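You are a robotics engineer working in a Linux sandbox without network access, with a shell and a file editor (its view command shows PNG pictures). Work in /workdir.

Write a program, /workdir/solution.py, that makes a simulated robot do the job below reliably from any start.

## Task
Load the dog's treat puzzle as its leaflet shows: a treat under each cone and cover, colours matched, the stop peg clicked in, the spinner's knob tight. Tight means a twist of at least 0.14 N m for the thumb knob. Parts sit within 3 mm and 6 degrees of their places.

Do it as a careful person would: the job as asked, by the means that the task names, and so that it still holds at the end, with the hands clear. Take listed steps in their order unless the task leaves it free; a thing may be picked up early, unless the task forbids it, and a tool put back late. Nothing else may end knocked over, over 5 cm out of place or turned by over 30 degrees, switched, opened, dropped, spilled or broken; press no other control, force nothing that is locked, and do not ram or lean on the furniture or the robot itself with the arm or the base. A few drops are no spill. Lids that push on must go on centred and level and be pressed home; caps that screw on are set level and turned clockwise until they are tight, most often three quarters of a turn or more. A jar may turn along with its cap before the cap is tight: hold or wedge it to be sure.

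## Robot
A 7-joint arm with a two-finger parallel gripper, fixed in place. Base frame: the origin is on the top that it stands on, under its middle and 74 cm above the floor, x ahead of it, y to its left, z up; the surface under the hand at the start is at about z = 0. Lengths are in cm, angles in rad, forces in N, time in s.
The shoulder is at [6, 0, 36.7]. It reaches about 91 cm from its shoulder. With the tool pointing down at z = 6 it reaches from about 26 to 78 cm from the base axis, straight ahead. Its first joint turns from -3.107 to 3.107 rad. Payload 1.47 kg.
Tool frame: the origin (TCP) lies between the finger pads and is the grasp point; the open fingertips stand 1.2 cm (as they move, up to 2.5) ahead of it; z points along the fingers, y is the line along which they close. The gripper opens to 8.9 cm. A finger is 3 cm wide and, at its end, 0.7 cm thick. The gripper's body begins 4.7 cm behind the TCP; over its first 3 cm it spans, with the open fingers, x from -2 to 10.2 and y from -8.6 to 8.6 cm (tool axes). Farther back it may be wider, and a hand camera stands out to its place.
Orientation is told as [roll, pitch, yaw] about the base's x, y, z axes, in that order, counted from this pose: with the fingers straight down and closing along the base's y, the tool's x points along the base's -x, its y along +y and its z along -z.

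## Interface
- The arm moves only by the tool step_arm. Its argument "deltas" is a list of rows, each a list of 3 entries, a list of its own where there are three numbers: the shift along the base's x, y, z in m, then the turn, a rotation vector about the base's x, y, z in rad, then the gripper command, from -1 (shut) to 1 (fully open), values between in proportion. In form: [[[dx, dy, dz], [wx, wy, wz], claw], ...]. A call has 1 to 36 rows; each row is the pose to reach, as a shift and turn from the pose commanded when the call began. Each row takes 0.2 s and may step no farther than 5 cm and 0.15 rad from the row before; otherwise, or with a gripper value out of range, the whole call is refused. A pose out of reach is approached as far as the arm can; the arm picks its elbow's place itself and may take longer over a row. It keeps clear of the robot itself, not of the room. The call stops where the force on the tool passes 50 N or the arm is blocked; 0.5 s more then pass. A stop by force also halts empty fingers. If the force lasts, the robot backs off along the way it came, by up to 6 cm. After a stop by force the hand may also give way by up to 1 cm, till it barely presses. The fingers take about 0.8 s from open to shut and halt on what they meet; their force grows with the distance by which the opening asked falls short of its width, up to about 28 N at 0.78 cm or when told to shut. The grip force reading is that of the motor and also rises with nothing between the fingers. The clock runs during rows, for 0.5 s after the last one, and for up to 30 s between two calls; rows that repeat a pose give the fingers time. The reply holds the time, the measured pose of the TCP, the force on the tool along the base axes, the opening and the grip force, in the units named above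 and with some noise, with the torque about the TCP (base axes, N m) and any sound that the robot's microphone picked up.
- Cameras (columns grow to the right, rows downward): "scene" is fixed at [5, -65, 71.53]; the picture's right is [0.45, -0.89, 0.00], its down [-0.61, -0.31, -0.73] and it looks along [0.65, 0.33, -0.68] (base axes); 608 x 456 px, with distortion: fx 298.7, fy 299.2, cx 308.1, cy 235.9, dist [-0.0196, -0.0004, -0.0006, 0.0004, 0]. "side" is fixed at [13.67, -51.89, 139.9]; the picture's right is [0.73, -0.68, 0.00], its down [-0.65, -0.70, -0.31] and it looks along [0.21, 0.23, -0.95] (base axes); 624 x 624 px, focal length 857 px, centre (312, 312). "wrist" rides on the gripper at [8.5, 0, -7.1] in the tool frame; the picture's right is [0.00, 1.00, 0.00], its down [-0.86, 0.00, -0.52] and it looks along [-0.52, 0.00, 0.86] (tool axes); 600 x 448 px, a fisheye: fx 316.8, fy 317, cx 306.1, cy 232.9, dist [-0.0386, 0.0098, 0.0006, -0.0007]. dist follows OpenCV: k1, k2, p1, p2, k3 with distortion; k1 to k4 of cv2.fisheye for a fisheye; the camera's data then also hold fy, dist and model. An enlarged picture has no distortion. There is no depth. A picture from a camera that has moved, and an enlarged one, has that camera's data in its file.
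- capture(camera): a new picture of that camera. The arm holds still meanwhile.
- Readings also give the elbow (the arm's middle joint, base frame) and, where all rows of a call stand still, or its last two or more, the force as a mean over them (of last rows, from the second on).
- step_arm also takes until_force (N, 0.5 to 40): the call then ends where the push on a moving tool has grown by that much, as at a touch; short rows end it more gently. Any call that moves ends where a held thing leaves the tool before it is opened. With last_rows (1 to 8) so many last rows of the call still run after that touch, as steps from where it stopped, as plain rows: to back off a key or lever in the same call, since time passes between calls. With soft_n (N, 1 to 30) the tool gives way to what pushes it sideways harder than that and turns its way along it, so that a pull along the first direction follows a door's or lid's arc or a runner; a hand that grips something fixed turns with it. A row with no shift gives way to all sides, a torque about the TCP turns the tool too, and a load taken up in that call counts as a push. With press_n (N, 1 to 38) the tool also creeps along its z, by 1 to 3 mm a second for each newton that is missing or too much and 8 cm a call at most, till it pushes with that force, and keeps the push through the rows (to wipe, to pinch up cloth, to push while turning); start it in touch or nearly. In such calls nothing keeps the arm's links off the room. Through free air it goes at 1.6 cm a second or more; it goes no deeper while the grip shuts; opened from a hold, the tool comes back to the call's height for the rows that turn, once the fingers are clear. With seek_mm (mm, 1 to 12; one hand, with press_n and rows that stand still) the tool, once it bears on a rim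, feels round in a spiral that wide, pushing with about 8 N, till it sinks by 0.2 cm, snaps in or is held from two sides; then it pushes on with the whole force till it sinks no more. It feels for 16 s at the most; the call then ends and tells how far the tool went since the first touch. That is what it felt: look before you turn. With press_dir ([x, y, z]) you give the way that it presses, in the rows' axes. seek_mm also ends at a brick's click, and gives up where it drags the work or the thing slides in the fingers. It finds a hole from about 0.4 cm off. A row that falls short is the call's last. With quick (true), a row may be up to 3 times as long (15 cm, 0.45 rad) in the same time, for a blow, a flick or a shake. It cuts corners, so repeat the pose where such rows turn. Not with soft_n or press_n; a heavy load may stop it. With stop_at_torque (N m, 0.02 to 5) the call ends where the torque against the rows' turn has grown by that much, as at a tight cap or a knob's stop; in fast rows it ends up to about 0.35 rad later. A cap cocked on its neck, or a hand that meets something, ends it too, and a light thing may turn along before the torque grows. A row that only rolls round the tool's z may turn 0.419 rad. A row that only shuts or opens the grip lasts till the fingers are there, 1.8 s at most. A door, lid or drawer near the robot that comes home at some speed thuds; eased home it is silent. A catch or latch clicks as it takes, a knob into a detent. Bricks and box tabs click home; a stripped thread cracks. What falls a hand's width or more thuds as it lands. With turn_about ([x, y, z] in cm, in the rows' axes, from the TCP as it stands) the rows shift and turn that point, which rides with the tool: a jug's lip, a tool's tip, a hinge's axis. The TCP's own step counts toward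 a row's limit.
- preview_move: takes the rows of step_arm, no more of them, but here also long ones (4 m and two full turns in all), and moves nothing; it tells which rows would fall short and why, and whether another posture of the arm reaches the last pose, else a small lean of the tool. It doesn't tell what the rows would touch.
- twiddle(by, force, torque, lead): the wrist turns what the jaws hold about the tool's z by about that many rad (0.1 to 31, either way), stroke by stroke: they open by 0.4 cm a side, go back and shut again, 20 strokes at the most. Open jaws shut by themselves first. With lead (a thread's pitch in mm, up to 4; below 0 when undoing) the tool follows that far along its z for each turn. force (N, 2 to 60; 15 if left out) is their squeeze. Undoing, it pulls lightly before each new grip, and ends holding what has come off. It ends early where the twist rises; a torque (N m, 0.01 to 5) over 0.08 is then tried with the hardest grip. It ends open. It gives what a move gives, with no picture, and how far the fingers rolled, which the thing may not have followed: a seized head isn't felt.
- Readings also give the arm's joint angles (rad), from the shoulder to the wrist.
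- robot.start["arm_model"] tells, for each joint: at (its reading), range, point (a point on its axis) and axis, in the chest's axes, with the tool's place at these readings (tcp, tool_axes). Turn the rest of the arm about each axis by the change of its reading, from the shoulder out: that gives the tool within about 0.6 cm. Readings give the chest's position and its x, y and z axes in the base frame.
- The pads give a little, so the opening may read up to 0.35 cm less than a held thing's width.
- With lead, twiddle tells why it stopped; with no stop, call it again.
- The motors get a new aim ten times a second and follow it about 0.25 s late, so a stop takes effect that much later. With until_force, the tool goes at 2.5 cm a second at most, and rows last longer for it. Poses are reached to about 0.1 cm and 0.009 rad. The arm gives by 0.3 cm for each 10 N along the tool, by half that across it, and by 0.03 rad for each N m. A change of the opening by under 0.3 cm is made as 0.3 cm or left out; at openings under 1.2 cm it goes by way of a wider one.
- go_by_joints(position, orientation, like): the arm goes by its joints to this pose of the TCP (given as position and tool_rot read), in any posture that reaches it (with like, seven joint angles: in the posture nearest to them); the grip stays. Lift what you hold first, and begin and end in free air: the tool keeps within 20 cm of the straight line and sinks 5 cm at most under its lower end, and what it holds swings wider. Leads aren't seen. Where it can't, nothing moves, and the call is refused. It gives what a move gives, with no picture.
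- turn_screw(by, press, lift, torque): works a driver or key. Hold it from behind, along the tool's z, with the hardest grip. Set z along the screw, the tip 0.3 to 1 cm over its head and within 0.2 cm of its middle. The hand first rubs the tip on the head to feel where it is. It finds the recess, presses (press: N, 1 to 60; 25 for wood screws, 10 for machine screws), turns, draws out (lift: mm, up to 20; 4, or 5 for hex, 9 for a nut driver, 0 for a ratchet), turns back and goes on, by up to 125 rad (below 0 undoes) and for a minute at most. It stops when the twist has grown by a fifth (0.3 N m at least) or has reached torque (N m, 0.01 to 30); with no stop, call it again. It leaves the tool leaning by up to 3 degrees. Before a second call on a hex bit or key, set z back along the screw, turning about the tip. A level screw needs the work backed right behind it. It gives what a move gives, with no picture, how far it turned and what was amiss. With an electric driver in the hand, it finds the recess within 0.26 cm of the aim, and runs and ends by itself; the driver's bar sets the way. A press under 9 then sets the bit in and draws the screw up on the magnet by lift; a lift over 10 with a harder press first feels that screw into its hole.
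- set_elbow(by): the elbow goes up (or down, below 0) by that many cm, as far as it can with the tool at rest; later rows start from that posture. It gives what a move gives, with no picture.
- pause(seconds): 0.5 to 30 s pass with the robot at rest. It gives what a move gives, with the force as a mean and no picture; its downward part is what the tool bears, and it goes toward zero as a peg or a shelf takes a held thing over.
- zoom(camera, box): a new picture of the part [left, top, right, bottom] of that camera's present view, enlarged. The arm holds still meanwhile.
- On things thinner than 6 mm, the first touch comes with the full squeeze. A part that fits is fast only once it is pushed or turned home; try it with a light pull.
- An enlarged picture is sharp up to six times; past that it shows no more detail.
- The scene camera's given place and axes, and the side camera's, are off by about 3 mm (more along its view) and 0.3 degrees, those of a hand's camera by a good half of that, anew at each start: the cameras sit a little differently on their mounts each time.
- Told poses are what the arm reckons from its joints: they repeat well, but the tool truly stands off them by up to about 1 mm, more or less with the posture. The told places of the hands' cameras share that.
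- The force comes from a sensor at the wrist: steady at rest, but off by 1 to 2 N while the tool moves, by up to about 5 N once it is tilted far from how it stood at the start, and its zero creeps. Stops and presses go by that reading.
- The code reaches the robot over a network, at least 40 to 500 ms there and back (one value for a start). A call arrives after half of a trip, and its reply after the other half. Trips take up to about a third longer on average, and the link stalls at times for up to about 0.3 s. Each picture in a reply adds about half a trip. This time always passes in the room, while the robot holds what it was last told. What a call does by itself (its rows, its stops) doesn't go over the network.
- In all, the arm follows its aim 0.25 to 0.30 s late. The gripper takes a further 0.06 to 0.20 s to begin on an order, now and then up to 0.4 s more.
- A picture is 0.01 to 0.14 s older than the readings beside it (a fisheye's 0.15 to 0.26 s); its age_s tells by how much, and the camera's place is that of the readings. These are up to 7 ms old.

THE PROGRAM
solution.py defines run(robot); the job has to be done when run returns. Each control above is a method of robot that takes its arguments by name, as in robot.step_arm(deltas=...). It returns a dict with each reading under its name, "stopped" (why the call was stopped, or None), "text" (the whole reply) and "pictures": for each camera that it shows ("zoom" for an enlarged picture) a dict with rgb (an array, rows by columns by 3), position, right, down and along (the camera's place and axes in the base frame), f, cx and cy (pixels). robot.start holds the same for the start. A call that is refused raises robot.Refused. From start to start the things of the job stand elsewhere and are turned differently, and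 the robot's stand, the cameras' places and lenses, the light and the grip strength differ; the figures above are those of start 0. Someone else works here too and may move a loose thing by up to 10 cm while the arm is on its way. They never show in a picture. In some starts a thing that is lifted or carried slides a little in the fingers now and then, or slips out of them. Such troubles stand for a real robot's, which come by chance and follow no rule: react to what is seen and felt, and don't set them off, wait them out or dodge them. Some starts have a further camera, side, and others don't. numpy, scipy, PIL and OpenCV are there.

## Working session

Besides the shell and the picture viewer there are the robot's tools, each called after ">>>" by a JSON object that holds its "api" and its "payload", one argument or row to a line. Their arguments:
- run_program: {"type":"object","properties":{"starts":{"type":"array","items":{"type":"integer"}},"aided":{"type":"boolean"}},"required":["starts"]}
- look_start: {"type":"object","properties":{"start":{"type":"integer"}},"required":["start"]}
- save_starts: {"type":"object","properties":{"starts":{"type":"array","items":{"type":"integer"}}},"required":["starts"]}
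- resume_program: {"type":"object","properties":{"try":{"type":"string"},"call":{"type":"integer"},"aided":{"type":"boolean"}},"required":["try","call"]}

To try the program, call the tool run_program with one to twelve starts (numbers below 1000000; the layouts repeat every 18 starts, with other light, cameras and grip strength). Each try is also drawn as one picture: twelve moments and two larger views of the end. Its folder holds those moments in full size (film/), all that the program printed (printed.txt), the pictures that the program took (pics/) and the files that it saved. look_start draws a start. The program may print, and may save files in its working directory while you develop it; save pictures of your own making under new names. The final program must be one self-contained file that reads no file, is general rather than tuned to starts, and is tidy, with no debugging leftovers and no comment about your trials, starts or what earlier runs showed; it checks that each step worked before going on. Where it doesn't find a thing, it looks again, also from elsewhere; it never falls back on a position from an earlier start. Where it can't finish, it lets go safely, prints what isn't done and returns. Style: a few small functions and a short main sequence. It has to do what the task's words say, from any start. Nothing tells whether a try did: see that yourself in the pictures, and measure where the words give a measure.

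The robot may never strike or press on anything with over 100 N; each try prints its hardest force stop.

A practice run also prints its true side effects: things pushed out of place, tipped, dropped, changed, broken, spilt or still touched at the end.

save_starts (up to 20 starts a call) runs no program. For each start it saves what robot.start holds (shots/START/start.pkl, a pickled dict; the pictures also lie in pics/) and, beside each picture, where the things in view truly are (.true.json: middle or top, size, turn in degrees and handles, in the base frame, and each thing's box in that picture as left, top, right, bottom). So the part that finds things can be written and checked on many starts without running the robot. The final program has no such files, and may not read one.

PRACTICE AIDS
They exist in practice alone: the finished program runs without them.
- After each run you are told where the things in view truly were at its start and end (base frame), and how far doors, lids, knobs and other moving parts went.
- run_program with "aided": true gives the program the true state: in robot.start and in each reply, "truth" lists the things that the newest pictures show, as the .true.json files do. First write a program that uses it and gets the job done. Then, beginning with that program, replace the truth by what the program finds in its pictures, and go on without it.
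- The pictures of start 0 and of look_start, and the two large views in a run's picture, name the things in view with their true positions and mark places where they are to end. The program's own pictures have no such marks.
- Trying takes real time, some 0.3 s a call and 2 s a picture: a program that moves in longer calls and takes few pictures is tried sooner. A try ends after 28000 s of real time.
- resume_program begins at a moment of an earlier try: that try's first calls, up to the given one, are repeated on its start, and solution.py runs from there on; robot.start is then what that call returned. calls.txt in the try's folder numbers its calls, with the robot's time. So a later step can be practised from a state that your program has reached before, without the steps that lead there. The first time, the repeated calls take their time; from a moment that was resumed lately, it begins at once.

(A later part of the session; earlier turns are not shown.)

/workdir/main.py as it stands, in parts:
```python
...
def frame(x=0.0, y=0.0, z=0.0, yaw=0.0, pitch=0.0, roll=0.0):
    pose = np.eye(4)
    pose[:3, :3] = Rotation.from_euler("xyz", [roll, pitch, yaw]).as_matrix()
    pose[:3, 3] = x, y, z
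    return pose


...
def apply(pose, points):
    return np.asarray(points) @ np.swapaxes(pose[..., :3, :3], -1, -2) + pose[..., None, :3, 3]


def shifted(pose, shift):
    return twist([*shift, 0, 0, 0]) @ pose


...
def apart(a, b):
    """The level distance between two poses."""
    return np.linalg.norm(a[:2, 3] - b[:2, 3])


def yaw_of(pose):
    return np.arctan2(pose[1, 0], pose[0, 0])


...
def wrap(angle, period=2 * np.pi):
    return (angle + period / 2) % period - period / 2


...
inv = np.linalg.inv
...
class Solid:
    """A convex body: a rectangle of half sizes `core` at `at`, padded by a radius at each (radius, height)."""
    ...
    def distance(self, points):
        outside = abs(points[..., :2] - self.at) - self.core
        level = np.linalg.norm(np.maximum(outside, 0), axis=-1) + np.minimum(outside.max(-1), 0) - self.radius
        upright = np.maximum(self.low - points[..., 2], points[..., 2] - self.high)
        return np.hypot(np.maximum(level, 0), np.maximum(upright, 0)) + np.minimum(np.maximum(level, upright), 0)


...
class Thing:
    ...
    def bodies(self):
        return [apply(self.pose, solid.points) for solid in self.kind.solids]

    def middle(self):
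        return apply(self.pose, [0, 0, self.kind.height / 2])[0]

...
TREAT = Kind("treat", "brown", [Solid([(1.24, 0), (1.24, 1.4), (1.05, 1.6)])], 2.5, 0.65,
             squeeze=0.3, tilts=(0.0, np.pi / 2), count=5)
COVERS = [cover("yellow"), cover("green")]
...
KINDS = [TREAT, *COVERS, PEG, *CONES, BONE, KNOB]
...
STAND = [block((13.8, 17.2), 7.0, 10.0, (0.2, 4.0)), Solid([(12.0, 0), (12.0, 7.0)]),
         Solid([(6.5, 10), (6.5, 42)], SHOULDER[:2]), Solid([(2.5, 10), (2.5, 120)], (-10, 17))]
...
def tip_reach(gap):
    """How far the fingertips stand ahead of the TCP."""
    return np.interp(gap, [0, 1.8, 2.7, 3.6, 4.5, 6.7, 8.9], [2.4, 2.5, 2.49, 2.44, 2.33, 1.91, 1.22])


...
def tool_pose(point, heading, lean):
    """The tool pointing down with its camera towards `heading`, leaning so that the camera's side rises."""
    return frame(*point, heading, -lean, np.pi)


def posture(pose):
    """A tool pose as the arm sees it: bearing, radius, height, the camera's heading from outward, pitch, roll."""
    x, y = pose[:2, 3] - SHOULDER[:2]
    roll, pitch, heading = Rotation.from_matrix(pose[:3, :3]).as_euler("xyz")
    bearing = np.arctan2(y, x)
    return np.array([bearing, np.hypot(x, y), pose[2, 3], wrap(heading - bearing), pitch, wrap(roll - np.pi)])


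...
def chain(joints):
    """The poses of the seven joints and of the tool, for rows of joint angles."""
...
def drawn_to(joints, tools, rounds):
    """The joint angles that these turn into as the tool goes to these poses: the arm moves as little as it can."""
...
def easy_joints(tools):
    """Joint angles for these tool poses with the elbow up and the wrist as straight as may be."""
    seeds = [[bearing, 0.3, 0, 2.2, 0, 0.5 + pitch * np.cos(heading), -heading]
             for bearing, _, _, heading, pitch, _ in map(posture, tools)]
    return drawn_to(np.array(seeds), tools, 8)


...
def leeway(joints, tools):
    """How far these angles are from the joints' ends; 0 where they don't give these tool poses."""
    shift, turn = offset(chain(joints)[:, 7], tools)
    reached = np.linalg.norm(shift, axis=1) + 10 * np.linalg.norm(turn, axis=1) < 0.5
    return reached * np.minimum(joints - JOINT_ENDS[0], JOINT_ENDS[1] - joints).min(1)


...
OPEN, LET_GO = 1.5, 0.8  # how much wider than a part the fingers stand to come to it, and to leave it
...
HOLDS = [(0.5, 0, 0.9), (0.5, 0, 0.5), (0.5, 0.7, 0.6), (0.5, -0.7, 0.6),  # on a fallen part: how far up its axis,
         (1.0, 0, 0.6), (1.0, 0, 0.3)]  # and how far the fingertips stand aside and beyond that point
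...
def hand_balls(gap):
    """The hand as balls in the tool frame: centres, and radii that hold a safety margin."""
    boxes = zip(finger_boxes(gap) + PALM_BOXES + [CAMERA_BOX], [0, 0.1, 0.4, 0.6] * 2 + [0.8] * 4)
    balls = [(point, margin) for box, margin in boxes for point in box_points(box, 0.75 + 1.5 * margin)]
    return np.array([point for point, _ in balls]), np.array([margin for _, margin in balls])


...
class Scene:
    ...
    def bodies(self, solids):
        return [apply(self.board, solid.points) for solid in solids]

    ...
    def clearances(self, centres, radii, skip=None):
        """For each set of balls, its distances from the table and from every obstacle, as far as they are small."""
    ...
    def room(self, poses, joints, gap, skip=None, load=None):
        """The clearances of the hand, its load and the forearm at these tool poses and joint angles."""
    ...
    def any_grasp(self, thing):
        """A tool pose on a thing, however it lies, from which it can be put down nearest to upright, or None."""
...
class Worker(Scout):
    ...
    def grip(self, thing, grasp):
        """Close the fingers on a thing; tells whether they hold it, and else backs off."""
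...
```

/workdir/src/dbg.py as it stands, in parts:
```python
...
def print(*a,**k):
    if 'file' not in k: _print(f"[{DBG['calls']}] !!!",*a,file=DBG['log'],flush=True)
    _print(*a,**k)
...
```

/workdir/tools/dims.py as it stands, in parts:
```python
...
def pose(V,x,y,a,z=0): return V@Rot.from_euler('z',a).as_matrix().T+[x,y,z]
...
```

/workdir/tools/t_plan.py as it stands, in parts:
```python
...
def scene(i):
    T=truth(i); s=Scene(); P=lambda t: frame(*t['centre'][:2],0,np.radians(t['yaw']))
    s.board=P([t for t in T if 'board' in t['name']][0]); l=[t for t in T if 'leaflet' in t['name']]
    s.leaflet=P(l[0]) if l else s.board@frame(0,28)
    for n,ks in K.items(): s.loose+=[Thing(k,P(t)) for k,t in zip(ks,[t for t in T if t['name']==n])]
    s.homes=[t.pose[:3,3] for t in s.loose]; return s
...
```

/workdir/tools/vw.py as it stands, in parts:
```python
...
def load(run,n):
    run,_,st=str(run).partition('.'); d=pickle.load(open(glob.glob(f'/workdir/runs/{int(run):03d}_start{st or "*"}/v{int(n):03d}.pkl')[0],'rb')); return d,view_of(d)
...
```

```bash
cd /workdir && cat tools/t_route.py; cat tools/t_plan.py | head -40; grep -h -A4 "grip: .* False" runs/04[6-9]_*/log.txt runs/03[0-3]_*/log.txt runs/029_*/log.txt | grep -E "grip: .* False|inspect" | sed -E 's/\(n[^)]*\)//g; s/ err \[[^]]*\]//g; s/truth.*//' | cut -c1-170 | head -50
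```

```text
import sys; sys.path[:0]=['/workdir','/workdir/tools']
from t_plan import *; import kin
class Fake:
    class Refused(Exception): pass
    def __init__(s,i):
        s.q=np.array(pickle.load(open(f'/workdir/shots/{i}/start.pkl','rb'))['joint angles']); s.gap=8.9; s.hits=[]; s.tag=''; s.rows=0; s.start=s.reply(); s.worst=np.zeros(7); s.low=99
    def reply(s):
        T=chain(s.q[None])[0,7]
        return dict(position=T[:3,3],tool_rot=Rotation.from_matrix(T[:3,:3]*[-1,1,-1]).as_euler('xyz'),finger_gap=s.gap,stopped=None,**{'joint angles':s.q})
    def step_arm(s,deltas,**o):
        T=chain(s.q[None])[0,7]
        for d,w,c in deltas:
            G=shifted(T,np.array(d)*100); G[:3,:3]=twist([0,0,0,*w])[:3,:3]@T[:3,:3]; s.rows+=1
            s.q=drawn_to(s.q[None],G[None],3)[0]; s.worst=np.maximum(s.worst,abs(s.q)); s.low=min(s.low,WALL.distance(apply(inv(s.leaf),chain(s.q[None])[0,3:5,:3,3])).min())
            if np.any(s.q<kin.RG[:,0]) or np.any(s.q>kin.RG[:,1]):
                if s.tag not in s.hits: s.hits.append(s.tag)
                s.q=np.clip(s.q,*kin.RG.T)
        s.gap=(c+1)*FULL_GAP/2
        return s.reply()
    def set_elbow(s,by):
        T=chain(s.q[None])[0,7]; s.el+=1
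        for _ in range(150):
            z=chain(s.q[None])[0,3,2,3]; g=(chain(s.q+1e-3*np.eye(7))[:,3,2,3]-z); q=drawn_to((s.q+.05*unit(g))[None],T[None],3)[0]
            if chain(q[None])[0,3,2,3]<z+.002 or leeway(q[None],T[None])[0]<.15: break
            s.q=q
        return s.reply()
    el=0
    def go_by_joints(s,position,orientation,like):
        G=frame(*position,*orientation[::-1])@np.diag([-1.,1,-1,1]); s.q=drawn_to(np.array([like]),G[None],5)[0]; s.re.append(s.tag); return s.reply()
for i in map(int,sys.argv[1:] or range(18)):
    R=Fake(i); R.re=[]; w=Worker(R); s=w.scene=scene(i); h=w.hand; R.leaf=s.leaflet; w.feel_load=lambda:0; wells=list(WELLS); fails=[]; T=[]; out=[]; t0=time.time()
    def go(goal,tag,*then):
        R.tag=tag; t=time.time()
        try: w.travel(goal,*then)
        except Trouble as e: print(tag,h.posture,h.joints,leeway(h.joints[None],h.pose[None]),s.room(h.pose[None],h.joints[None],h.gap).min(),'->',posture(goal)); fails.append(tag+':'+str(e)[:14]); R.q=easy_joints(goal[None])[0]; h.read(R.reply())
        T.append(time.time()-t); R.tag=tag+'+'
    def pick(th,g):
        k=th.kind; h.set_gap(k.width+OPEN); go(backed(g,APPROACH),k.colour+' app',g); h.straight(g); h.set_gap(k.width); s.loose.remove(th); w.load=Thing(k,inv(g)@th.pose); h.straight(backed(g,LIFT))
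    def drop(tool): h.straight(tool); h.set_gap(w.load.kind.width+LET_GO); w.load=None; h.straight(raised(tool,5))
    h.straight(raised(h.pose,max(0,33-h.pose[2,3])))
    for p in w.on_board([(0,3),(27,0),(-27,0)]): go(s.viewpoint(p,40,8.9,0,.45),'survey')
    for a in (-1.6,0,1.6): go(s.viewpoint(w.on_board([(0,0)])[0],24,8.9,a,0),'close')
    for th in sorted(s.loose,key=lambda t:KINDS.index(t.kind)):
        k=th.kind; steep=1; hover=2.8
        if k is TREAT: x=wells.pop(0); stops=[frame(*x,.9+z) for z in DROPS]
        elif k in COVERS: stops=[frame(*MOUTH,BOARD_TOP)]
        elif k is PEG: stops=[frame(*PEG_HOLE,1.6)]; hover=3.2
        elif k in CONES: stops=[frame(*RINGS[k.colour],2.8)]
        elif k is BONE: stops=[frame(*POST,2.8)]; hover=4.5
        else: stops=[frame(*POST,4.4)]; steep=0
        places=(s.board@np.array(stops)[:,None]@k.turns).reshape(-1,4,4)
        g=s.grasp(th,places,steep); st=''
        if g is None:
            g=s.any_grasp(th); st='S'+desc(g)+'>'
            if g is None: fails.append(k.name+' NO GRASP'); continue
            pick(th,g); r=s.rest(w.load); go(raised(r,2.5),k.colour+' ASIDE',r); th.pose=r@w.load.pose; drop(r); s.loose.append(th); g=s.grasp(th,places,steep)
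            if g is None: fails.append(k.name+' NO 2nd GRASP'); continue
        if st or abs(posture(g)[4])>.01: out.append(k.colour[:3]+':'+st+desc(g))
        pick(th,g); c=s.place_costs(places,inv(w.load.pose),w.load); P=places[c.argmin()]; tool=P@inv(w.load.pose); go(raised(tool,hover),k.colour+' BRING',tool); drop(tool)
        if k in COVERS:
            th.pose=P; s.loose.append(th); stops=[frame(*SLOTS[k.colour],BOARD_TOP)]; slots=s.board@stops[0]@k.turns; g=s.grasp(th,slots,headings=[np.pi/2])
            if g is None: fails.append('slide')
            else:
                slot=min(slots,key=lambda x:abs(wrap(yaw_of(x)-yaw_of(P)))); go(backed(g,APPROACH),'slide',g,slot@inv(P)@g,raised(slot@inv(P)@g,5)); h.straight(g); h.straight(slot@inv(P)@g); h.straight(raised(h.pose,5))
            s.loose.remove(th)
        go(s.viewpoint((s.board@stops[0])[:3,3],20,k.width+.8,None,0 if k in CONES else .5),k.colour+' look')
        if k is not TREAT: s.fitted.append(Thing(k,stops[-1]))
    print(i,f'{time.time()-t0:.0f}s max {max(T):.1f} rows {R.rows} low {R.low:.0f}',R.worst[::2],*out,'REGROUP',R.el,R.re,'HITS',R.hits,'FAILS',fails,flush=True)
import sys,pickle,time; sys.path[:0]=['/workdir','/workdir/tools']
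from main import *; from lay import truth
np.set_printoptions(precision=2,suppress=True,linewidth=170)
K={'liver treat':[TREAT]*5,'sliding cover':COVERS,'stop peg':[PEG],'wooden cone':CONES,'bone spinner':[BONE],'thumb knob':[KNOB]}
def scene(i):
    T=truth(i); s=Scene(); P=lambda t: frame(*t['centre'][:2],0,np.radians(t['yaw']))
    s.board=P([t for t in T if 'board' in t['name']][0]); l=[t for t in T if 'leaflet' in t['name']]
    s.leaflet=P(l[0]) if l else s.board@frame(0,28)
    for n,ks in K.items(): s.loose+=[Thing(k,P(t)) for k,t in zip(ks,[t for t in T if t['name']==n])]
    s.homes=[t.pose[:3,3] for t in s.loose]; return s
def desc(g): return '--' if g is None else f'{-np.degrees(posture(g)[4]):.0f}/{posture(g)[3]:.1f}'
if __name__=='__main__':
  for i in map(int,sys.argv[1:] or range(18)):
    s=scene(i); out=[]; t0=time.time(); wells=[*SLOTS.values(),*RINGS.values()]
    for th in sorted(s.loose,key=lambda t:KINDS.index(t.kind)):
        k=th.kind; steep=1
        if k is TREAT: w=wells.pop(0); stops=[frame(*w,z) for z in (2.5,2.9,3.4,4,4.7)]
        elif k in COVERS: stops=[frame(*MOUTH,BOARD_TOP)]
        elif k is PEG: stops=[frame(*PEG_HOLE,1.6)]
        elif k in CONES: stops=[frame(*RINGS[k.colour],2.8)]
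        elif k is BONE: stops=[frame(*POST,2.8)]
        else: stops=[frame(*POST,4.4)]; steep=0
        places=(s.board@np.array(stops)[:,None]@k.turns).reshape(-1,4,4)
        g=s.grasp(th,places,steep); st=desc(g)
        if g is None:
            g=s.any_grasp(th); st='S'+desc(g)
            if g is not None:
                s.loose.remove(th); L=Thing(k,inv(g)@th.pose); r=s.rest(L); th.pose=r@L.pose; s.loose.append(th); st+=f'>t{np.degrees(tilt_of(th.pose)):.0f}z{th.pose[2,3]:.1f}>'+desc(s.grasp(th,places,steep))
        out.append(k.colour[:3]+':'+st); s.loose.remove(th)
        if k in COVERS:
            th.pose=s.board@stops[0]; stops=[frame(*SLOTS[k.colour],BOARD_TOP)]; g=s.grasp(th,s.board@stops[0]@k.turns,headings=[np.pi/2]); out[-1]+='|'+desc(g)
        if k is not TREAT: s.fitted.append(Thing(k,stops[-1]))
    print(i,f'{time.time()-t0:.0f}s',*out,flush=True)
[138] grip: green cover False gap 3.68 f 0.0 r66 psi -0.0 lean -0 t=326.1
[147] inspect: green cover at [ 63.17 -33.86]  known [ 55.9  -39.81   1.68] q2.0 tilt 0 yaw 0.5 
[73] grip: treat False gap 4.0 f 0.1 r20 psi 0.1 lean -15 t=156.2
[81] inspect: treat at [25.46 -4.37]  known [ 29.95 -19.02   0.8 ] q1.1 tilt 0 ; [ 27.74 -11.04   0.8 ] q1.0 tilt 0 ; [34.46 -7.71  0.8 ] q2.0 tilt 0 
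[27] grip: treat False gap 3.99 f 0.0 r26 psi -0.1 lean -0 t=64.3
[35] inspect: treat at [ 27.33 -14.29]  known [37.93  6.4   0.8 ] q1.0 tilt 0 ; [24.76  1.66  0.8 ] q1.0 tilt 0 ; [30.68 -7.75  0.8 ] q1.1 tilt 0 ; [ 34.68 -16.73   0.8 ]
[78] grip: treat False gap 3.97 f 0.0 r80 psi 0.4 lean 37 t=154.6
[86] inspect: treat at [84.29 18.9 ]  known [55.23 26.95  0.8 ] q0.7 tilt 0 ; [77.04 18.48  0.8 ] q2.0 tilt 0 
[106] grip: treat False gap 4.0 f 0.0 r19 psi -0.1 lean -15 t=225.7
[114] inspect: treat at [22.17 -9.52]  known [30.45 -4.9   0.8 ] q2.0 tilt 0 
[20] grip: treat False gap 4.0 f 0.1 r41 psi 0.5 lean -0 t=43.0
[29] inspect: treat at [46.64  1.5 ]  known [22.51 -8.52  0.8 ] q1.0 tilt 0 ; [31.73 -6.43  0.8 ] q1.1 tilt 0 ; [ 25.14 -14.1    0.8 ] q1.0 tilt 0 ; [30.14  7.84  0.8 ] q
[38] grip: treat False gap 4.04 f 0.1 r62 psi -0.3 lean -0 t=77.4
[46] inspect: treat at [ 62.62 -25.53]  known [65.85 -8.46  0.8 ] q1.1 tilt 0 ; [ 76.76 -18.82   0.8 ] q1.1 tilt 0 ; [ 77.   -33.28   0.8 ] q1.0 tilt 0 ; [ 71.82 -22.36  
[187] grip: purple cone False gap 4.25 f 0.1 r37 psi -0.1 lean 0 t=399.3
[196] inspect: purple cone at [ 38.17 -17.6 ]  known [ 35.83 -15.59   2.6 ] q2.0 tilt 0 
[40] grip: treat False gap 3.96 f 0.0 r45 psi -0.0 lean -0 t=94.9
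[49] inspect: treat at [17.89 43.64]  known [14.5 58.5  0.8] q1.1 tilt 0 ; [25.55 43.46  0.8 ] q1.0 tilt 0 ; [ 8.47 48.21  0.8 ] q1.0 tilt 0 ; [24.75 50.86  0.8 ] q2.0 ti
[90] grip: treat False gap 4.03 f 0.1 r56 psi -0.1 lean -0 t=200.7
[99] inspect: treat at [55.12 26.72]  known [47.91 30.41  0.8 ] q2.0 tilt 0 
[42] grip: treat False gap 3.96 f 0.0 r21 psi 0.2 lean -8 t=90.8
[50] inspect: treat at [ 17.84 -17.06]  known [ 23.3  -16.53   0.8 ] q1.0 tilt 0 ; [ 10.42 -15.73   0.8 ] q1.0 tilt 0 ; [23.4  -4.45  0.8 ] q1.0 tilt 0 ; [  9.91 -22.04  
[79] grip: treat False gap 3.97 f 0.0 r76 psi -0.0 lean 22 t=158.7
[87] inspect: treat at [ 79.87 -18.66]  known [ 73.36 -15.93   0.8 ] q1.1 tilt 0 ; [ 81.1  -10.27   0.8 ] q2.0 tilt 0 
[141] grip: treat False gap 4.03 f 0.0 r35 psi 0.1 lean -0 t=339.3
[150] inspect: treat at [11.92 34.18]  known [18.94 36.01  0.8 ] q2.0 tilt 0 
[404] grip: stop peg False gap 4.19 f 0.1 r19 psi -2.0 lean 30 t=930.3
[168] grip: stop peg False gap 4.19 f 0.0 r69 psi 0.0 lean -0 t=360.1
[176] inspect: stop peg at [ 67.67 -31.67]  known [ 76.29 -29.72   1.6 ] q2.0 tilt 0 
[56] grip: treat False gap 3.92 f 0.0 r25 psi -0.1 lean -8 t=114.2
[64] inspect: treat at [30.09  7.9 ]  known [22.31 -8.44  0.8 ] q1.0 tilt 0 ; [ 24.89 -14.06   0.8 ] q1.0 tilt 0 ; [36.13  9.    0.8 ] q2.0 tilt 0 
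[191] grip: blue cone False gap 4.33 f 0.0 r75 psi -0.1 lean 15 t=403.1
[199] inspect: blue cone at [ 70.39 -38.15]  known [ 71.84 -31.32   2.6 ] q2.0 tilt 0 
[177] grip: purple cone False gap 4.25 f 0.1 r43 psi 0.0 lean -0 t=403.2
[186] inspect: purple cone at [32.27 34.3 ]  known [27.29 34.22  2.6 ] q2.0 tilt 0 
[39] grip: treat False gap 3.96 f 0.0 r53 psi -0.0 lean -0 t=79.7
[48] inspect: treat at [20.61 51.05]  known [ 8.75 47.93  0.8 ] q1.0 tilt 0 ; [14.67 58.17  0.8 ] q1.0 tilt 0 ; [18.01 43.39  0.8 ] q1.1 tilt 0 ; [22.4  43.34  0.8 ] q2.0
[61] grip: treat False gap 3.97 f 0.1 r29 psi -0.2 lean -0 t=114.4
[70] inspect: treat at [34.2  -6.66]  known [28.03 -2.73  0.8 ] q1.0 tilt 0 ; [22.11 -9.59  0.8 ] q1.0 tilt 0 ; [29.79 -9.07  0.8 ] q2.0 tilt 0 
```

```bash
cd /workdir && export PYTHONPATH=tools:$PYTHONPATH OMP_NUM_THREADS=1 && cat > tools/t_mc.py <<'E'
"""How often a part moved by 3..10 cm to a free spot has no grip."""
from t_plan import *
FOOT=Solid([(10.7,0),(10.7,7)])
def cases(i,n=3):
    rng=np.random.default_rng(i); s=scene(i)
    for th in sorted(s.loose,key=lambda t:KINDS.index(t.kind)):
        home=th.pose; k=0
        while k<n:
            a=rng.uniform(0,6.283); th.pose=shifted(home,rng.uniform(3,10)*np.array([np.cos(a),np.sin(a),0]))
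            P=np.vstack(th.bodies())[::2]; P[:,2]=.4
            c=s.clearances(P[None],np.zeros(len(P)),th)[2:,0]
            if c.min()>.3 and FOOT.distance(P).min()>.2: k+=1; yield s,th
        s.loose.remove(th)
if __name__=='__main__':
    tot=0
    for i in map(int,sys.argv[1:]):
        for s,th in cases(i,5):
            tot+=1
            if s.any_grasp(th) is None:
                p=th.middle(); print(i,th.kind.name,p[:2],'r %.0f'%posture(th.pose)[1],'under %.1f'%-STAND[0].distance(np.array([*p[:2],8.5])),'board',apply(inv(s.board),p)[0][:2],'leaf',apply(inv(s.leaflet),p)[0][:2],flush=True)
    print('total',tot)
E
(timeout 560 python3 tools/t_mc.py 0 1 2 3 4 5 6 7 8 > /tmp/a.txt 2>&1 & timeout 560 python3 tools/t_mc.py 9 10 11 12 13 14 15 16 17 > /tmp/b.txt 2>&1; wait); cat /tmp/a.txt /tmp/b.txt
```

```text
0 spinner [ 89.63 -29.34] r 89 under -77.3 board [37.6  20.59] leaf [47.41 -2.13]
0 spinner [ 90.66 -27.11] r 89 under -77.9 board [36.7  22.88] leaf [46.24  0.03]
0 spinner [ 86.33 -27.03] r 85 under -73.6 board [33.64 19.82] leaf [43.58 -3.37]
0 spinner [ 88.16 -17.44] r 84 under -74.3 board [28.01 27.8 ] leaf [37.01  3.86]
1 treat [  3.41 -11.73] r 12 under 1.5 board [-28.43 -21.82] leaf [-39.59 -49.08]
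1 treat [  5.47 -13.37] r 13 under -0.2 board [-27.05 -19.57] leaf [-38.05 -46.94]
1 treat [15.93 -5.76] r 11 under -1.9 board [-35.87 -10.12] leaf [-46.12 -36.85]
1 treat [ 14.68 -10.41] r 14 under -0.7 board [-31.11 -10.79] leaf [-41.43 -37.88]
1 yellow cover [  9.   -86.57] r 87 under -73.4 board [45.18 -7.14] leaf [ 34.91 -40.05]
2 treat [13.4  17.37] r 19 under 0.6 board [-35.12   2.73] leaf [-35.33 -39.63]
2 treat [10.83 21.76] r 22 under -0.6 board [-36.81   7.52] leaf [-38.48 -35.65]
2 spinner [78.08 36.36] r 81 under -65.9 board [31.99  9.02] leaf [ 26.08 -11.83]
2 spinner [82.92 41.08] r 87 under -71.7 board [37.65 12.73] leaf [30.22 -6.47]
2 spinner [74.53 31.09] r 75 under -61.3 board [27.5   4.52] leaf [ 23.29 -17.54]
3 thumb knob [ 76.15 -48.86] r 85 under -71.7 board [39.06 -8.63] leaf [ 27.82 -35.49]
4 yellow cover [ 76.32 -50.7 ] r 87 under -72.7 board [42.54 -6.86] leaf [ 41.6  -35.53]
4 spinner [ 85.25 -38.14] r 88 under -75.5 board [37.88  7.83] leaf [ 37.72 -20.61]
5 yellow cover [ 14.51 -11.72] r 14 under -0.5 board [39.69  3.94] leaf [ 34.26 -47.54]
5 green cover [16.08  2.26] r 10 under -2.1 board [30.2  -6.44] leaf [ 21.27 -52.94]
5 green cover [13.17 11.95] r 14 under 0.8 board [ 26.86 -16.  ] leaf [ 14.21 -60.19]
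5 green cover [13.96 11.95] r 14 under 0.0 board [ 26.22 -15.53] leaf [ 13.83 -59.5 ]
5 blue cone [83.27 41.85] r 88 under -72.3 board [-47.43   1.02] leaf [-45.92 -13.37]
6 treat [42.15  7.52] r 37 under -28.2 board [-24.73   5.96] leaf [-22.36 -21.98]
6 thumb knob [ 79.3  -50.04] r 89 under -75.0 board [ 41.07 -13.11] leaf [ 44.35 -37.58]
6 thumb knob [ 80.03 -50.58] r 90 under -75.9 board [ 41.98 -13.03] leaf [ 45.25 -37.46]
7 yellow cover [ 74.77 -49.73] r 85 under -70.9 board [39.47  2.15] leaf [ 35.73 -38.28]
7 yellow cover [ 78.17 -47.46] r 86 under -72.7 board [39.71  6.23] leaf [ 36.74 -34.31]
8 spinner [ 89.97 -24.66] r 88 under -76.8 board [32.7 23.7] leaf [ 40.51 -18.25]
8 spinner [ 87.08 -22.36] r 84 under -73.7 board [29.04 23.22] leaf [ 36.82 -18.16]
total 585
9 treat [ 84.06 -39.5 ] r 87 under -74.8 board [-46.65  -3.57] leaf [-40.68 -35.84]
9 treat [ 75.31 -39.85] r 80 under -66.9 board [-39.97   2.08] leaf [-34.96 -29.22]
10 treat [89.33 13.45] r 84 under -75.3 board [-41.09  -9.41] leaf [-52.35 -42.17]
10 yellow cover [11.38 20.89] r 22 under 0.3 board [ 37.14 -12.76] leaf [ 25.95 -42.79]
11 spinner [17.56  1.84] r 12 under -3.6 board [26.26 18.42] leaf [ 31.95 -18.38]
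11 spinner [17.6   3.99] r 12 under -3.6 board [28.12 17.34] leaf [ 33.35 -20.01]
12 thumb knob [ 85.18 -38.17] r 88 under -75.4 board [37.6  12.81] leaf [ 31.62 -23.38]
13 yellow cover [ 24.58 -82.  ] r 84 under -69.6 board [42.9   4.14] leaf [ 49.09 -37.31]
13 blue cone [14.16  7.77] r 11 under -0.2 board [-45.62 -14.07] leaf [-41.27 -35.14]
14 treat [14.46 21.7 ] r 23 under -0.7 board [ -8.99 -13.74] leaf [-11.78 -45.83]
14 green cover [13.73 -8.97] r 12 under 0.3 board [ 21.64 -15.54] leaf [ 18.8  -43.34]
14 green cover [11.25 -7.98] r 10 under 1.5 board [ 20.56 -17.98] leaf [ 18.08 -45.91]
14 green cover [ 13.66 -11.52] r 14 under 0.3 board [ 24.18 -15.69] leaf [ 21.34 -43.14]
15 treat [13.13  6.09] r 9 under 0.9 board [-42.98 -15.72] leaf [-29.26 -42.44]
15 spinner [ 86.55 -27.2 ] r 85 under -73.9 board [31.97 13.96] leaf [43.05 -6.8 ]
15 spinner [ 82.76 -33.34] r 84 under -71.6 board [33.75  6.97] leaf [ 45.38 -13.63]
15 spinner [ 83.56 -32.78] r 84 under -72.3 board [33.91  7.93] leaf [ 45.46 -12.66]
15 thumb knob [ 86.07 -44.59] r 92 under -78.6 board [44.14  1.53] leaf [ 56.18 -18.21]
15 thumb knob [ 83.47 -45.4 ] r 90 under -76.6 board [42.92 -0.89] leaf [ 55.16 -20.73]
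15 thumb knob [ 82.87 -42.86] r 88 under -75.0 board [40.68  0.43] leaf [ 52.82 -19.58]
16 yellow cover [ 14.87 -10.84] r 14 under -0.9 board [ 28.9  -17.63] leaf [ 22.05 -39.32]
17 yellow cover [ 70.98 -55.01] r 85 under -70.7 board [ 38.39 -11.52] leaf [ 46.39 -47.82]
17 spinner [ 90.91 -22.34] r 88 under -77.4 board [28.72 25.51] leaf [ 39.47 -10.18]
17 spinner [ 85.6  -30.89] r 85 under -73.7 board [31.19 15.75] leaf [ 41.21 -20.1 ]
17 spinner [ 88.45 -32.08] r 88 under -76.8 board [34.03 16.98] leaf [ 44.13 -19.08]
total 585
```

```bash
cd /workdir && export PYTHONPATH=tools:$PYTHONPATH OMP_NUM_THREADS=1 && cat tools/kin.py | head -20; python3 - <<'E'
from t_plan import *
s=scene(16)
print(pickle.load(open('shots/16/start.pkl','rb'))['arm_model']['range'])
th=[t for t in s.loose if t.kind is COVERS[0]][0]; th.pose=frame(10.4,-9,0,np.radians(-106))
s.loose=[t for t in s.loose if t.kind is not TREAT]
def seeds2(tools):
    out=[]
    for t in tools:
        w=apply(t,[0,0,-24.7])[0]; b=np.arctan2(w[1],w[0]-6); L=frame(yaw=-b)@t
        roll,pitch,heading=Rotation.from_matrix(t[:3,:3]).as_euler('xyz'); h=wrap(heading-b)
        out.append([b,.3,0,2.2,0,.5+pitch*np.cos(h),-h])
    return drawn_to(np.array(out),tools,12)
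for lean in (45,52,60,67):
  for k in range(4):
    for tw in (0,.2,-.2):
      g=th.pose@frame(yaw=k*np.pi/2+tw)@tool_pose((0,0,2.4),0,np.radians(lean))@frame(0,0,.5-tip_reach(2.2))
      if g[0,2]>.3 or g[1,2]<-.3: continue
      q=easy_joints(g[None]); q2=seeds2(g[None])
      print(lean,k,tw,g[:3,2],'q',q[0],leeway(q,g[None]),'q2',q2[0],leeway(q2,g[None]),s.room(g[None],q2,3.7,th).min(1)[:2],s.room(g[None],q2,3.7,th).min().round(2))
E
```

```text
import numpy as np, pickle, glob, cv2
M=pickle.load(open(sorted(glob.glob('/workdir/shots/*/start.pkl'))[0],'rb'))['arm_model']
AT=np.array(M['at']); AX=np.array(M['axis']); PT=np.array(M['point'])+[0,0,36.7]; RG=np.array(M['range'])
T0=np.eye(4); T0[:3,:3]=np.array(M['tool_axes']).T; T0[:3,3]=np.array(M['tcp'])+[0,0,36.7]
def fk(q):
    T=np.eye(4); ax=[]; pt=[]
    for a,p,d in zip(AX,PT,np.array(q)-AT):
        ax.append(T[:3,:3]@a); pt.append(T[:3,:3]@p+T[:3,3])
        R=cv2.Rodrigues(a/np.linalg.norm(a)*d)[0]; S=np.eye(4); S[:3,:3]=R; S[:3,3]=p-R@p; T=T@S
    return T@T0,np.array(ax),np.array(pt)
def step(q,goal,lam=0.02,w=np.ones(7),iters=8):
    q=np.array(q,float)
    for _ in range(iters):
        T,ax,pt=fk(q)
        e=np.r_[(goal[:3,3]-T[:3,3])/100,cv2.Rodrigues(goal[:3,:3]@T[:3,:3].T)[0].ravel()]
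        if np.linalg.norm(e)<2e-4: break
        J=np.vstack([np.cross(ax,(T[:3,3]-pt)/100).T,ax.T])*w
        dq=w*(J.T@np.linalg.solve(J@J.T+lam**2*np.eye(6),e))
        q=np.clip(q+dq,RG[:,0],RG[:,1])
    return q
[[-3.05433, 3.05433], [-2.02458, 2.05949], [-3.05433, 3.05433], [-0.05236, 3.15905], [-3.05433, 3.05433], [-1.65806, 3.10669], [-3.05433, 3.05433]]
45 2 0 [ 0.19  0.68 -0.71] q [-1.47  0.42 -0.05  2.79  0.38  0.73 -3.2 ] [-0.15] q2 [-1.64  0.42  0.08  2.8   0.27  0.71 -3.12] [-0.07] [ 1.03 -2.53] -2.53
45 2 0.2 [ 0.06  0.7  -0.71] q [-1.38  0.42 -0.03  2.77  0.27  0.74 -3.18] [-0.13] q2 [-1.5   0.42  0.06  2.77  0.2   0.73 -3.12] [-0.07] [ 1.03 -2.26] -2.26
45 3 0 [-0.68  0.19 -0.71] q [-0.72  0.42  0.06  2.8  -0.44  0.72  3.22] [-0.17] q2 [-0.52  0.42 -0.1   2.81 -0.32  0.69  3.12] [-0.07] [ 1.03 -2.26] -2.26
45 3 0.2 [-0.7   0.06 -0.71] q [-0.63  0.41  0.07  2.83 -0.56  0.71  3.25] [-0.2] q2 [-0.37  0.41 -0.13  2.84 -0.41  0.67  3.14] [-0.09] [ 1.03 -2.22] -2.22
45 3 -0.2 [-0.63  0.33 -0.71] q [-0.8   0.42  0.04  2.78 -0.33  0.73  3.19] [-0.14] q2 [-0.66  0.42 -0.07  2.78 -0.24  0.72  3.12] [-0.07] [ 1.03 -2.26] -2.26
52 2 0 [ 0.22  0.76 -0.62] q [-1.49  0.52 -0.06  2.68  0.34  0.86 -3.2 ] [-0.15] q2 [-1.66  0.52  0.07  2.68  0.24  0.84 -3.12] [-0.07] [ 0.95 -2.65] -2.65
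52 2 0.2 [ 0.06  0.79 -0.62] q [-1.4   0.53 -0.04  2.66  0.24  0.87 -3.18] [-0.13] q2 [-1.51  0.53  0.05  2.66  0.17  0.86 -3.12] [-0.07] [ 0.95 -2.32] -2.32
52 3 0 [-0.76  0.22 -0.62] q [-0.69  0.52  0.07  2.69 -0.4   0.85  3.22] [-0.17] q2 [-0.5   0.52 -0.08  2.7  -0.27  0.82  3.12] [-0.07] [ 0.95 -1.91] -1.91
52 3 0.2 [-0.79  0.06 -0.62] q [-0.59  0.52  0.08  2.72 -0.5   0.84  3.25] [-0.2] q2 [-0.34  0.51 -0.1   2.73 -0.34  0.79  3.13] [-0.08] [ 0.95 -1.58] -1.58
52 3 -0.2 [-0.7   0.36 -0.62] q [-0.79  0.53  0.05  2.67 -0.29  0.86  3.19] [-0.14] q2 [-0.65  0.52 -0.06  2.67 -0.2   0.85  3.12] [-0.07] [ 0.95 -2.27] -2.27
60 2 0 [ 0.24  0.83 -0.5 ] q [-1.52  0.65 -0.07  2.55  0.31  1.01 -3.2 ] [-0.15] q2 [-1.67  0.65  0.06  2.56  0.21  0.98 -3.12] [-0.07] [ 0.88 -2.39] -2.39
60 2 0.2 [ 0.07  0.86 -0.5 ] q [-1.41  0.65 -0.04  2.53  0.22  1.02 -3.18] [-0.13] q2 [-1.52  0.65  0.04  2.53  0.15  1.01 -3.12] [-0.07] [ 0.88 -1.49] -1.49
60 3 0 [-0.83  0.24 -0.5 ] q [-0.67  0.65  0.08  2.56 -0.36  1.    3.22] [-0.17] q2 [-0.48  0.64 -0.06  2.57 -0.24  0.97  3.12] [-0.07] [ 0.88 -1.11] -1.11
60 3 0.2 [-0.86  0.07 -0.5 ] q [-0.56  0.64  0.1   2.6  -0.45  0.99  3.25] [-0.2] q2 [-0.32  0.64 -0.08  2.61 -0.3   0.94  3.12] [-0.07] [ 0.88 -1.08] -1.08
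60 3 -0.2 [-0.77  0.4  -0.5 ] q [-0.77  0.65  0.05  2.54 -0.27  1.01  3.19] [-0.14] q2 [-0.63  0.65 -0.05  2.54 -0.18  0.99  3.12] [-0.07] [ 0.88 -1.77] -1.77
67 2 0 [ 0.25  0.88 -0.39] q [-1.53  0.76 -0.07  2.44  0.29  1.13 -3.21] [-0.16] q2 [-1.69  0.76  0.05  2.44  0.19  1.11 -3.12] [-0.07] [ 0.38 -2.17] -2.17
67 2 0.2 [ 0.07  0.92 -0.39] q [-1.42  0.76 -0.05  2.41  0.21  1.15 -3.18] [-0.13] q2 [-1.53  0.76  0.04  2.41  0.14  1.13 -3.12] [-0.07] [ 0.38 -1.36] -1.36
67 3 0 [-0.88  0.25 -0.39] q [-0.65  0.76  0.08  2.45 -0.34  1.13  3.22] [-0.17] q2 [-0.47  0.75 -0.06  2.46 -0.22  1.09  3.12] [-0.07] [ 0.38 -0.61] -0.61
67 3 0.2 [-0.92  0.07 -0.39] q [-0.53  0.75  0.1   2.49 -0.42  1.11  3.25] [-0.2] q2 [-0.31  0.75 -0.07  2.5  -0.27  1.06  3.12] [-0.07] [ 0.38 -0.96] -0.96
67 3 -0.2 [-0.82  0.42 -0.39] q [-0.75  0.76  0.06  2.42 -0.25  1.14  3.19] [-0.14] q2 [-0.62  0.76 -0.04  2.43 -0.17  1.12  3.12] [-0.07] [ 0.38 -1.18] -1.18
```

```bash
cd /workdir && export PYTHONPATH=tools:$PYTHONPATH OMP_NUM_THREADS=1 && cat > tools/t_near.py <<'E'
from t_plan import *
import main
KN={k.name:k for k in KINDS}
CASES=[(1,'treat',3.41,-11.73),(1,'treat',5.47,-13.37),(1,'treat',15.93,-5.76),(1,'treat',14.68,-10.41),(2,'treat',13.4,17.37),(2,'treat',10.83,21.76),
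(5,'yellow cover',14.51,-11.72),(5,'green cover',16.08,2.26),(5,'green cover',13.17,11.95),(10,'yellow cover',11.38,20.89),(11,'spinner',17.56,1.84),(11,'spinner',17.6,3.99),
(13,'blue cone',14.16,7.77),(14,'treat',14.46,21.7),(14,'green cover',13.73,-8.97),(14,'green cover',11.25,-7.98),(15,'treat',13.13,6.09),(16,'yellow cover',14.87,-10.84),(16,'yellow cover',10.4,-9),(10,'stop peg',12.5,9),(10,'thumb knob',13,12)]
def case(i,name,x,y):
    s=scene(i); k=KN[name]; th=min((t for t in s.loose if t.kind is k),key=lambda t:apart(t.pose,frame(x,y)))
    th.pose=frame(x,y,0,yaw_of(th.pose)); s.loose=[t for t in s.loose if t is th or KINDS.index(t.kind)>KINDS.index(k) or (t.kind is k and apart(t.pose,th.pose)>3.5)]
    return s,th
def multi(tools):
    best=None
    for sw in (0,.5,-.5):
      for wr in (0,):
        seeds=[]
        for t in tools:
            w=apply(t,[0,0,-24.7])[0]; b=np.arctan2(w[1],w[0]-6)
            roll,pitch,heading=Rotation.from_matrix(t[:3,:3]).as_euler('xyz'); h=wrap(heading-b)
            seeds.append([b-sw,.4,sw,2.4,0,.5+pitch*np.cos(h),-h])
        q=drawn_to(np.array(seeds),tools,12); q[:,6]=wrap(q[:,6]); l=leeway(q,tools)
        if best is None: best=[q,l,l.copy()]
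        else: m=l>best[1]; best[0][m]=q[m]; best[1][m]=l[m]
    return best
if __name__=='__main__':
  for c in CASES:
    s,th=case(*c); k=th.kind; out=[]
    for lean in (-45,-37,-30,45,52,60,67):
        G=np.array([th.pose@T@tool_pose((0,0,k.grip_height+up),tw,np.radians(lean))@frame(a,0,d-tip_reach(k.width)) for T in k.turns for tw in (k.twists if k not in COVERS else (0,np.pi/2)) for up,a,d in HOLDS+[(.5,0,.1),(1,0,0),(1,1,.3),(1,-1,.3),(.5,1,.3),(.5,-1,.3)]])
        G=G[np.array([STAND[0].distance(apply(g,[0,0,-8])[0]) for g in G])>2]
        if not len(G): out.append(f'{lean}: none'); continue
        q,l,l0=multi(G); R=s.room(G,q,k.width+OPEN,th); ok=(l>.12)&(np.delete(R,1,0).min(0)>.05); ok0=ok&(l0>.22)
        out.append(f'{lean}:{R[1][ok].max() if ok.any() else -9:5.1f}/{R[1][ok0].max() if ok0.any() else -9:4.1f}')
    print(f'{c[0]:2} {c[1][:8]:8} u{-STAND[0].distance(np.array([*c[2:],8.5])):4.1f}',*out,flush=True)
E
python3 tools/t_near.py
```

```text
 1 treat    u 1.5 -45: -9.0/-9.0 -37: -1.6/-1.6 -30: -1.3/-1.3 45: -1.5/-9.0 52: -1.1/-9.0 60: -0.9/-9.0 67: -1.4/-9.0
 1 treat    u-0.2 -45: -9.0/-9.0 -37:  0.3/ 0.3 -30:  0.4/ 0.4 45:  0.4/-9.0 52:  0.5/-9.0 60:  0.7/-9.0 67:  0.2/-9.0
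 1 treat    u-1.9 -45: -9.0/-9.0 -37:  0.3/ 0.3 -30:  0.3/ 0.3 45: -0.4/-9.0 52: -1.4/-9.0 60: -0.8/-9.0 67: -0.8/-9.0
 1 treat    u-0.7 -45: -9.0/-9.0 -37:  0.6/ 0.6 -30:  0.4/ 0.4 45:  1.2/-9.0 52:  1.2/-9.0 60:  0.4/-9.0 67: -2.8/-9.0
 2 treat    u 0.6 -45: -9.0/-9.0 -37: -1.0/-1.0 -30: -0.2/-0.2 45:  0.7/-9.0 52:  1.3/-2.7 60:  1.3/-2.5 67:  0.8/-9.0
 2 treat    u-0.6 -45: -9.0/-9.0 -37: -0.6/-0.6 -30: -0.0/-0.0 45:  1.4/-9.0 52:  1.4/-9.0 60:  1.2/-9.0 67: -2.7/-9.0
 5 yellow c u-0.5 -45:  0.2/ 0.2 -37:  0.6/ 0.6 -30: -0.1/-0.1 45:  1.1/-9.0 52:  1.5/-9.0 60:  2.3/-9.0 67:  1.7/-9.0
 5 green co u-2.1 -45: -1.7/-1.7 -37: -1.6/-1.6 -30: -1.8/-1.8 45: -0.8/-9.0 52: -0.8/-9.0 60: -0.5/-9.0 67: -1.0/-9.0
 5 green co u 0.8 -45: -2.4/-2.4 -37: -2.3/-2.3 -30: -2.4/-2.4 45: -2.3/-9.0 52: -2.0/-9.0 60: -1.6/-9.0 67: -1.6/-9.0
10 yellow c u 0.3 -45: -0.5/-0.5 -37: -0.4/-0.4 -30: -1.1/-1.1 45:  0.5/-9.0 52:  1.0/-9.0 60:  1.5/-9.0 67:  1.2/-9.0
11 spinner  u-3.6 -45: -9.0/-9.0 -37: -0.3/-0.3 -30: -0.2/-0.2 45:  0.5/-9.0 52:  0.7/-9.0 60:  0.8/-9.0 67:  0.7/-9.0
11 spinner  u-3.6 -45: -9.0/-9.0 -37: -0.8/-0.8 -30: -0.7/-0.7 45:  0.5/-9.0 52:  0.7/-9.0 60:  0.8/-9.0 67: -0.1/-9.0
13 blue con u-0.2 -45:  0.8/ 0.8 -37:  0.4/ 0.4 -30:  0.0/ 0.0 45:  0.8/-9.0 52:  1.2/-9.0 60:  1.6/-9.0 67:  1.9/-9.0
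14 treat    u-0.7 -45: -9.0/-9.0 -37: -2.5/-2.5 -30: -2.3/-2.3 45: -4.7/-9.0 52: -5.5/-9.0 60: -5.5/-9.0 67: -4.1/-9.0
14 green co u 0.3 -45: -0.8/-0.8 -37: -1.0/-1.0 -30: -1.5/-1.5 45: -0.1/-9.0 52:  0.4/-9.0 60: -0.5/-9.0 67: -2.5/-9.0
14 green co u 1.5 -45: -2.1/-2.1 -37: -2.1/-2.1 -30: -2.1/-2.1 45: -1.9/-9.0 52: -1.3/-9.0 60: -0.8/-9.0 67: -0.6/-9.0
15 treat    u 0.9 -45: -9.0/-9.0 -37: -0.5/-0.5 -30: -0.7/-0.7 45: -0.7/-9.0 52: -0.1/-9.0 60:  0.0/-9.0 67: -0.4/-9.0
16 yellow c u-0.9 -45: -1.8/-1.8 -37: -2.0/-2.0 -30:  0.9/ 0.9 45:  1.8/-2.8 52:  2.1/-9.0 60:  1.1/-9.0 67:  0.2/-9.0
16 yellow c u 1.5 -45: -1.9/-1.9 -37: -2.0/-2.0 -30: -2.1/-2.1 45: -1.8/-9.0 52: -1.1/-9.0 60: -0.6/-9.0 67: -0.4/-9.0
10 stop peg u 1.5 -45: -0.8/-0.8 -37: -0.7/-0.7 -30: -1.5/-1.5 45:  0.2/-9.0 52:  0.8/-9.0 60:  0.8/-9.0 67:  0.8/-9.0
10 thumb kn u 1.0 -45: -1.2/-1.2 -37: -0.2/-0.2 -30: -1.0/-1.0 45:  0.5/-9.0 52:  1.1/-9.0 60:  1.8/-9.0 67:  1.3/-9.0
```

```bash
cd /workdir && export PYTHONPATH=tools:$PYTHONPATH OMP_NUM_THREADS=1
python3 - <<'E'
from t_near import *
s,th=case(16,'yellow cover',10.4,-9)
for k,tw in ((2,.2),(3,.2),(3,0)):
  g=th.pose@frame(yaw=k*np.pi/2+tw)@tool_pose((0,0,2.4),0,np.radians(62))@frame(0,0,.1-tip_reach(2.2))
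  w=apply(g,[0,0,-24.7])[0]; b=np.arctan2(w[1],w[0]-6); print('wrist',w,b,posture(g))
  for sw in (-.9,-.6,-.3,.3,.6,.9):
    q=drawn_to(np.array([[b-sw,.6,sw,2.5,-sw*.6,1,np.pi]]),g[None],12); q[:,6]=wrap(q[:,6]); print(sw,q[0],leeway(q,g[None]),chain(q)[0,3,:3,3])
  B=np.array(hand_balls(3.7)[0]); P=apply(g,B)
  for so in STAND[:3]:
    d=so.distance(P)-hand_balls(3.7)[1]; print(d.min().round(2),B[d.argmin()])
E
```

```text
wrist [  8.92 -32.88  15.12] -1.482142229640545 [-1.2  11.9   3.52  2.71 -1.08  0.  ]
-0.9 [-0.81  0.81 -0.51  2.45  0.59  1.23  2.77] [0.28] [ 20.9  -19.37  53.7 ]
-0.6 [-1.    0.74 -0.36  2.47  0.47  1.15  2.88] [0.17] [ 16.96 -20.7   55.08]
-0.3 [-1.25  0.69 -0.17  2.48  0.31  1.09  3.02] [0.03] [ 12.32 -21.78  55.99]
0.3 [-1.79  0.7   0.25  2.49 -0.05  1.05 -2.96] [0.09] [  2.41 -22.57  55.77]
0.6 [-2.03  0.76  0.43  2.48 -0.23  1.07 -2.8 ] [0.25] [ -2.5  -22.21  54.6 ]
0.9 [-2.22  0.84  0.57  2.47 -0.38  1.12 -2.67] [0.38] [ -6.67 -21.46  52.98]
-0.34 [ 2.7 -5.3 -4.7]
-0.68 [ 1.5  -2.55  2.43]
4.25 [10.8 -1.6 -6. ]
wrist [ 34.28 -10.48  15.12] -0.35483332686337765 [-0.95 11.21  3.52 -2.25 -1.08  0.  ]
-0.9 [ 0.44  0.84 -0.58  2.57  0.32  0.99  2.62] [0.43] [29.68  7.84 52.94]
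-0.6 [ 0.24  0.76 -0.46  2.58  0.13  0.95  2.77] [0.28] [29.46  3.38 54.71]
-0.3 [-0.01  0.69 -0.29  2.58 -0.08  0.95  2.94] [0.11] [28.59 -1.65 56.01]
0.3 [-0.56  0.67  0.12  2.56 -0.46  1.04 -3.03] [0.02] [ 25.22 -11.21  56.47]
0.6 [-0.81  0.71  0.32  2.54 -0.61  1.12 -2.9 ] [0.15] [ 22.89 -15.48  55.7 ]
0.9 [-1.03  0.78  0.49  2.53 -0.74  1.21 -2.79] [0.26] [ 20.37 -19.17  54.36]
0.37 [ 2.7  -3.53 -4.7 ]
-0.27 [1.5  2.55 2.43]
2.88 [10.8  1.6 -6. ]
wrist [ 33.51 -15.19  15.12] -0.5045762318469927 [-0.98 11.52  3.52 -2.43 -1.08  0.  ]
-0.9 [ 0.26  0.84 -0.58  2.53  0.34  1.04  2.64] [0.41] [30.67  3.72 52.94]
-0.6 [ 0.07  0.76 -0.45  2.54  0.17  1.    2.78] [0.27] [29.73 -0.56 54.67]
-0.3 [-0.17  0.7  -0.28  2.54 -0.03  0.99  2.95] [0.1] [28.1  -5.33 55.92]
0.3 [-0.72  0.68  0.14  2.52 -0.4   1.06 -3.03] [0.02] [ 23.36 -14.18  56.28]
0.6 [-0.97  0.72  0.33  2.51 -0.55  1.14 -2.9 ] [0.15] [ 20.47 -18.02  55.46]
0.9 [-1.18  0.79  0.5   2.49 -0.68  1.22 -2.79] [0.26] [ 17.54 -21.21  54.11]
-0.2 [ 2.7  -3.53 -4.7 ]
0.14 [1.5  2.55 2.43]
3.43 [10.8  1.6 -6. ]
```

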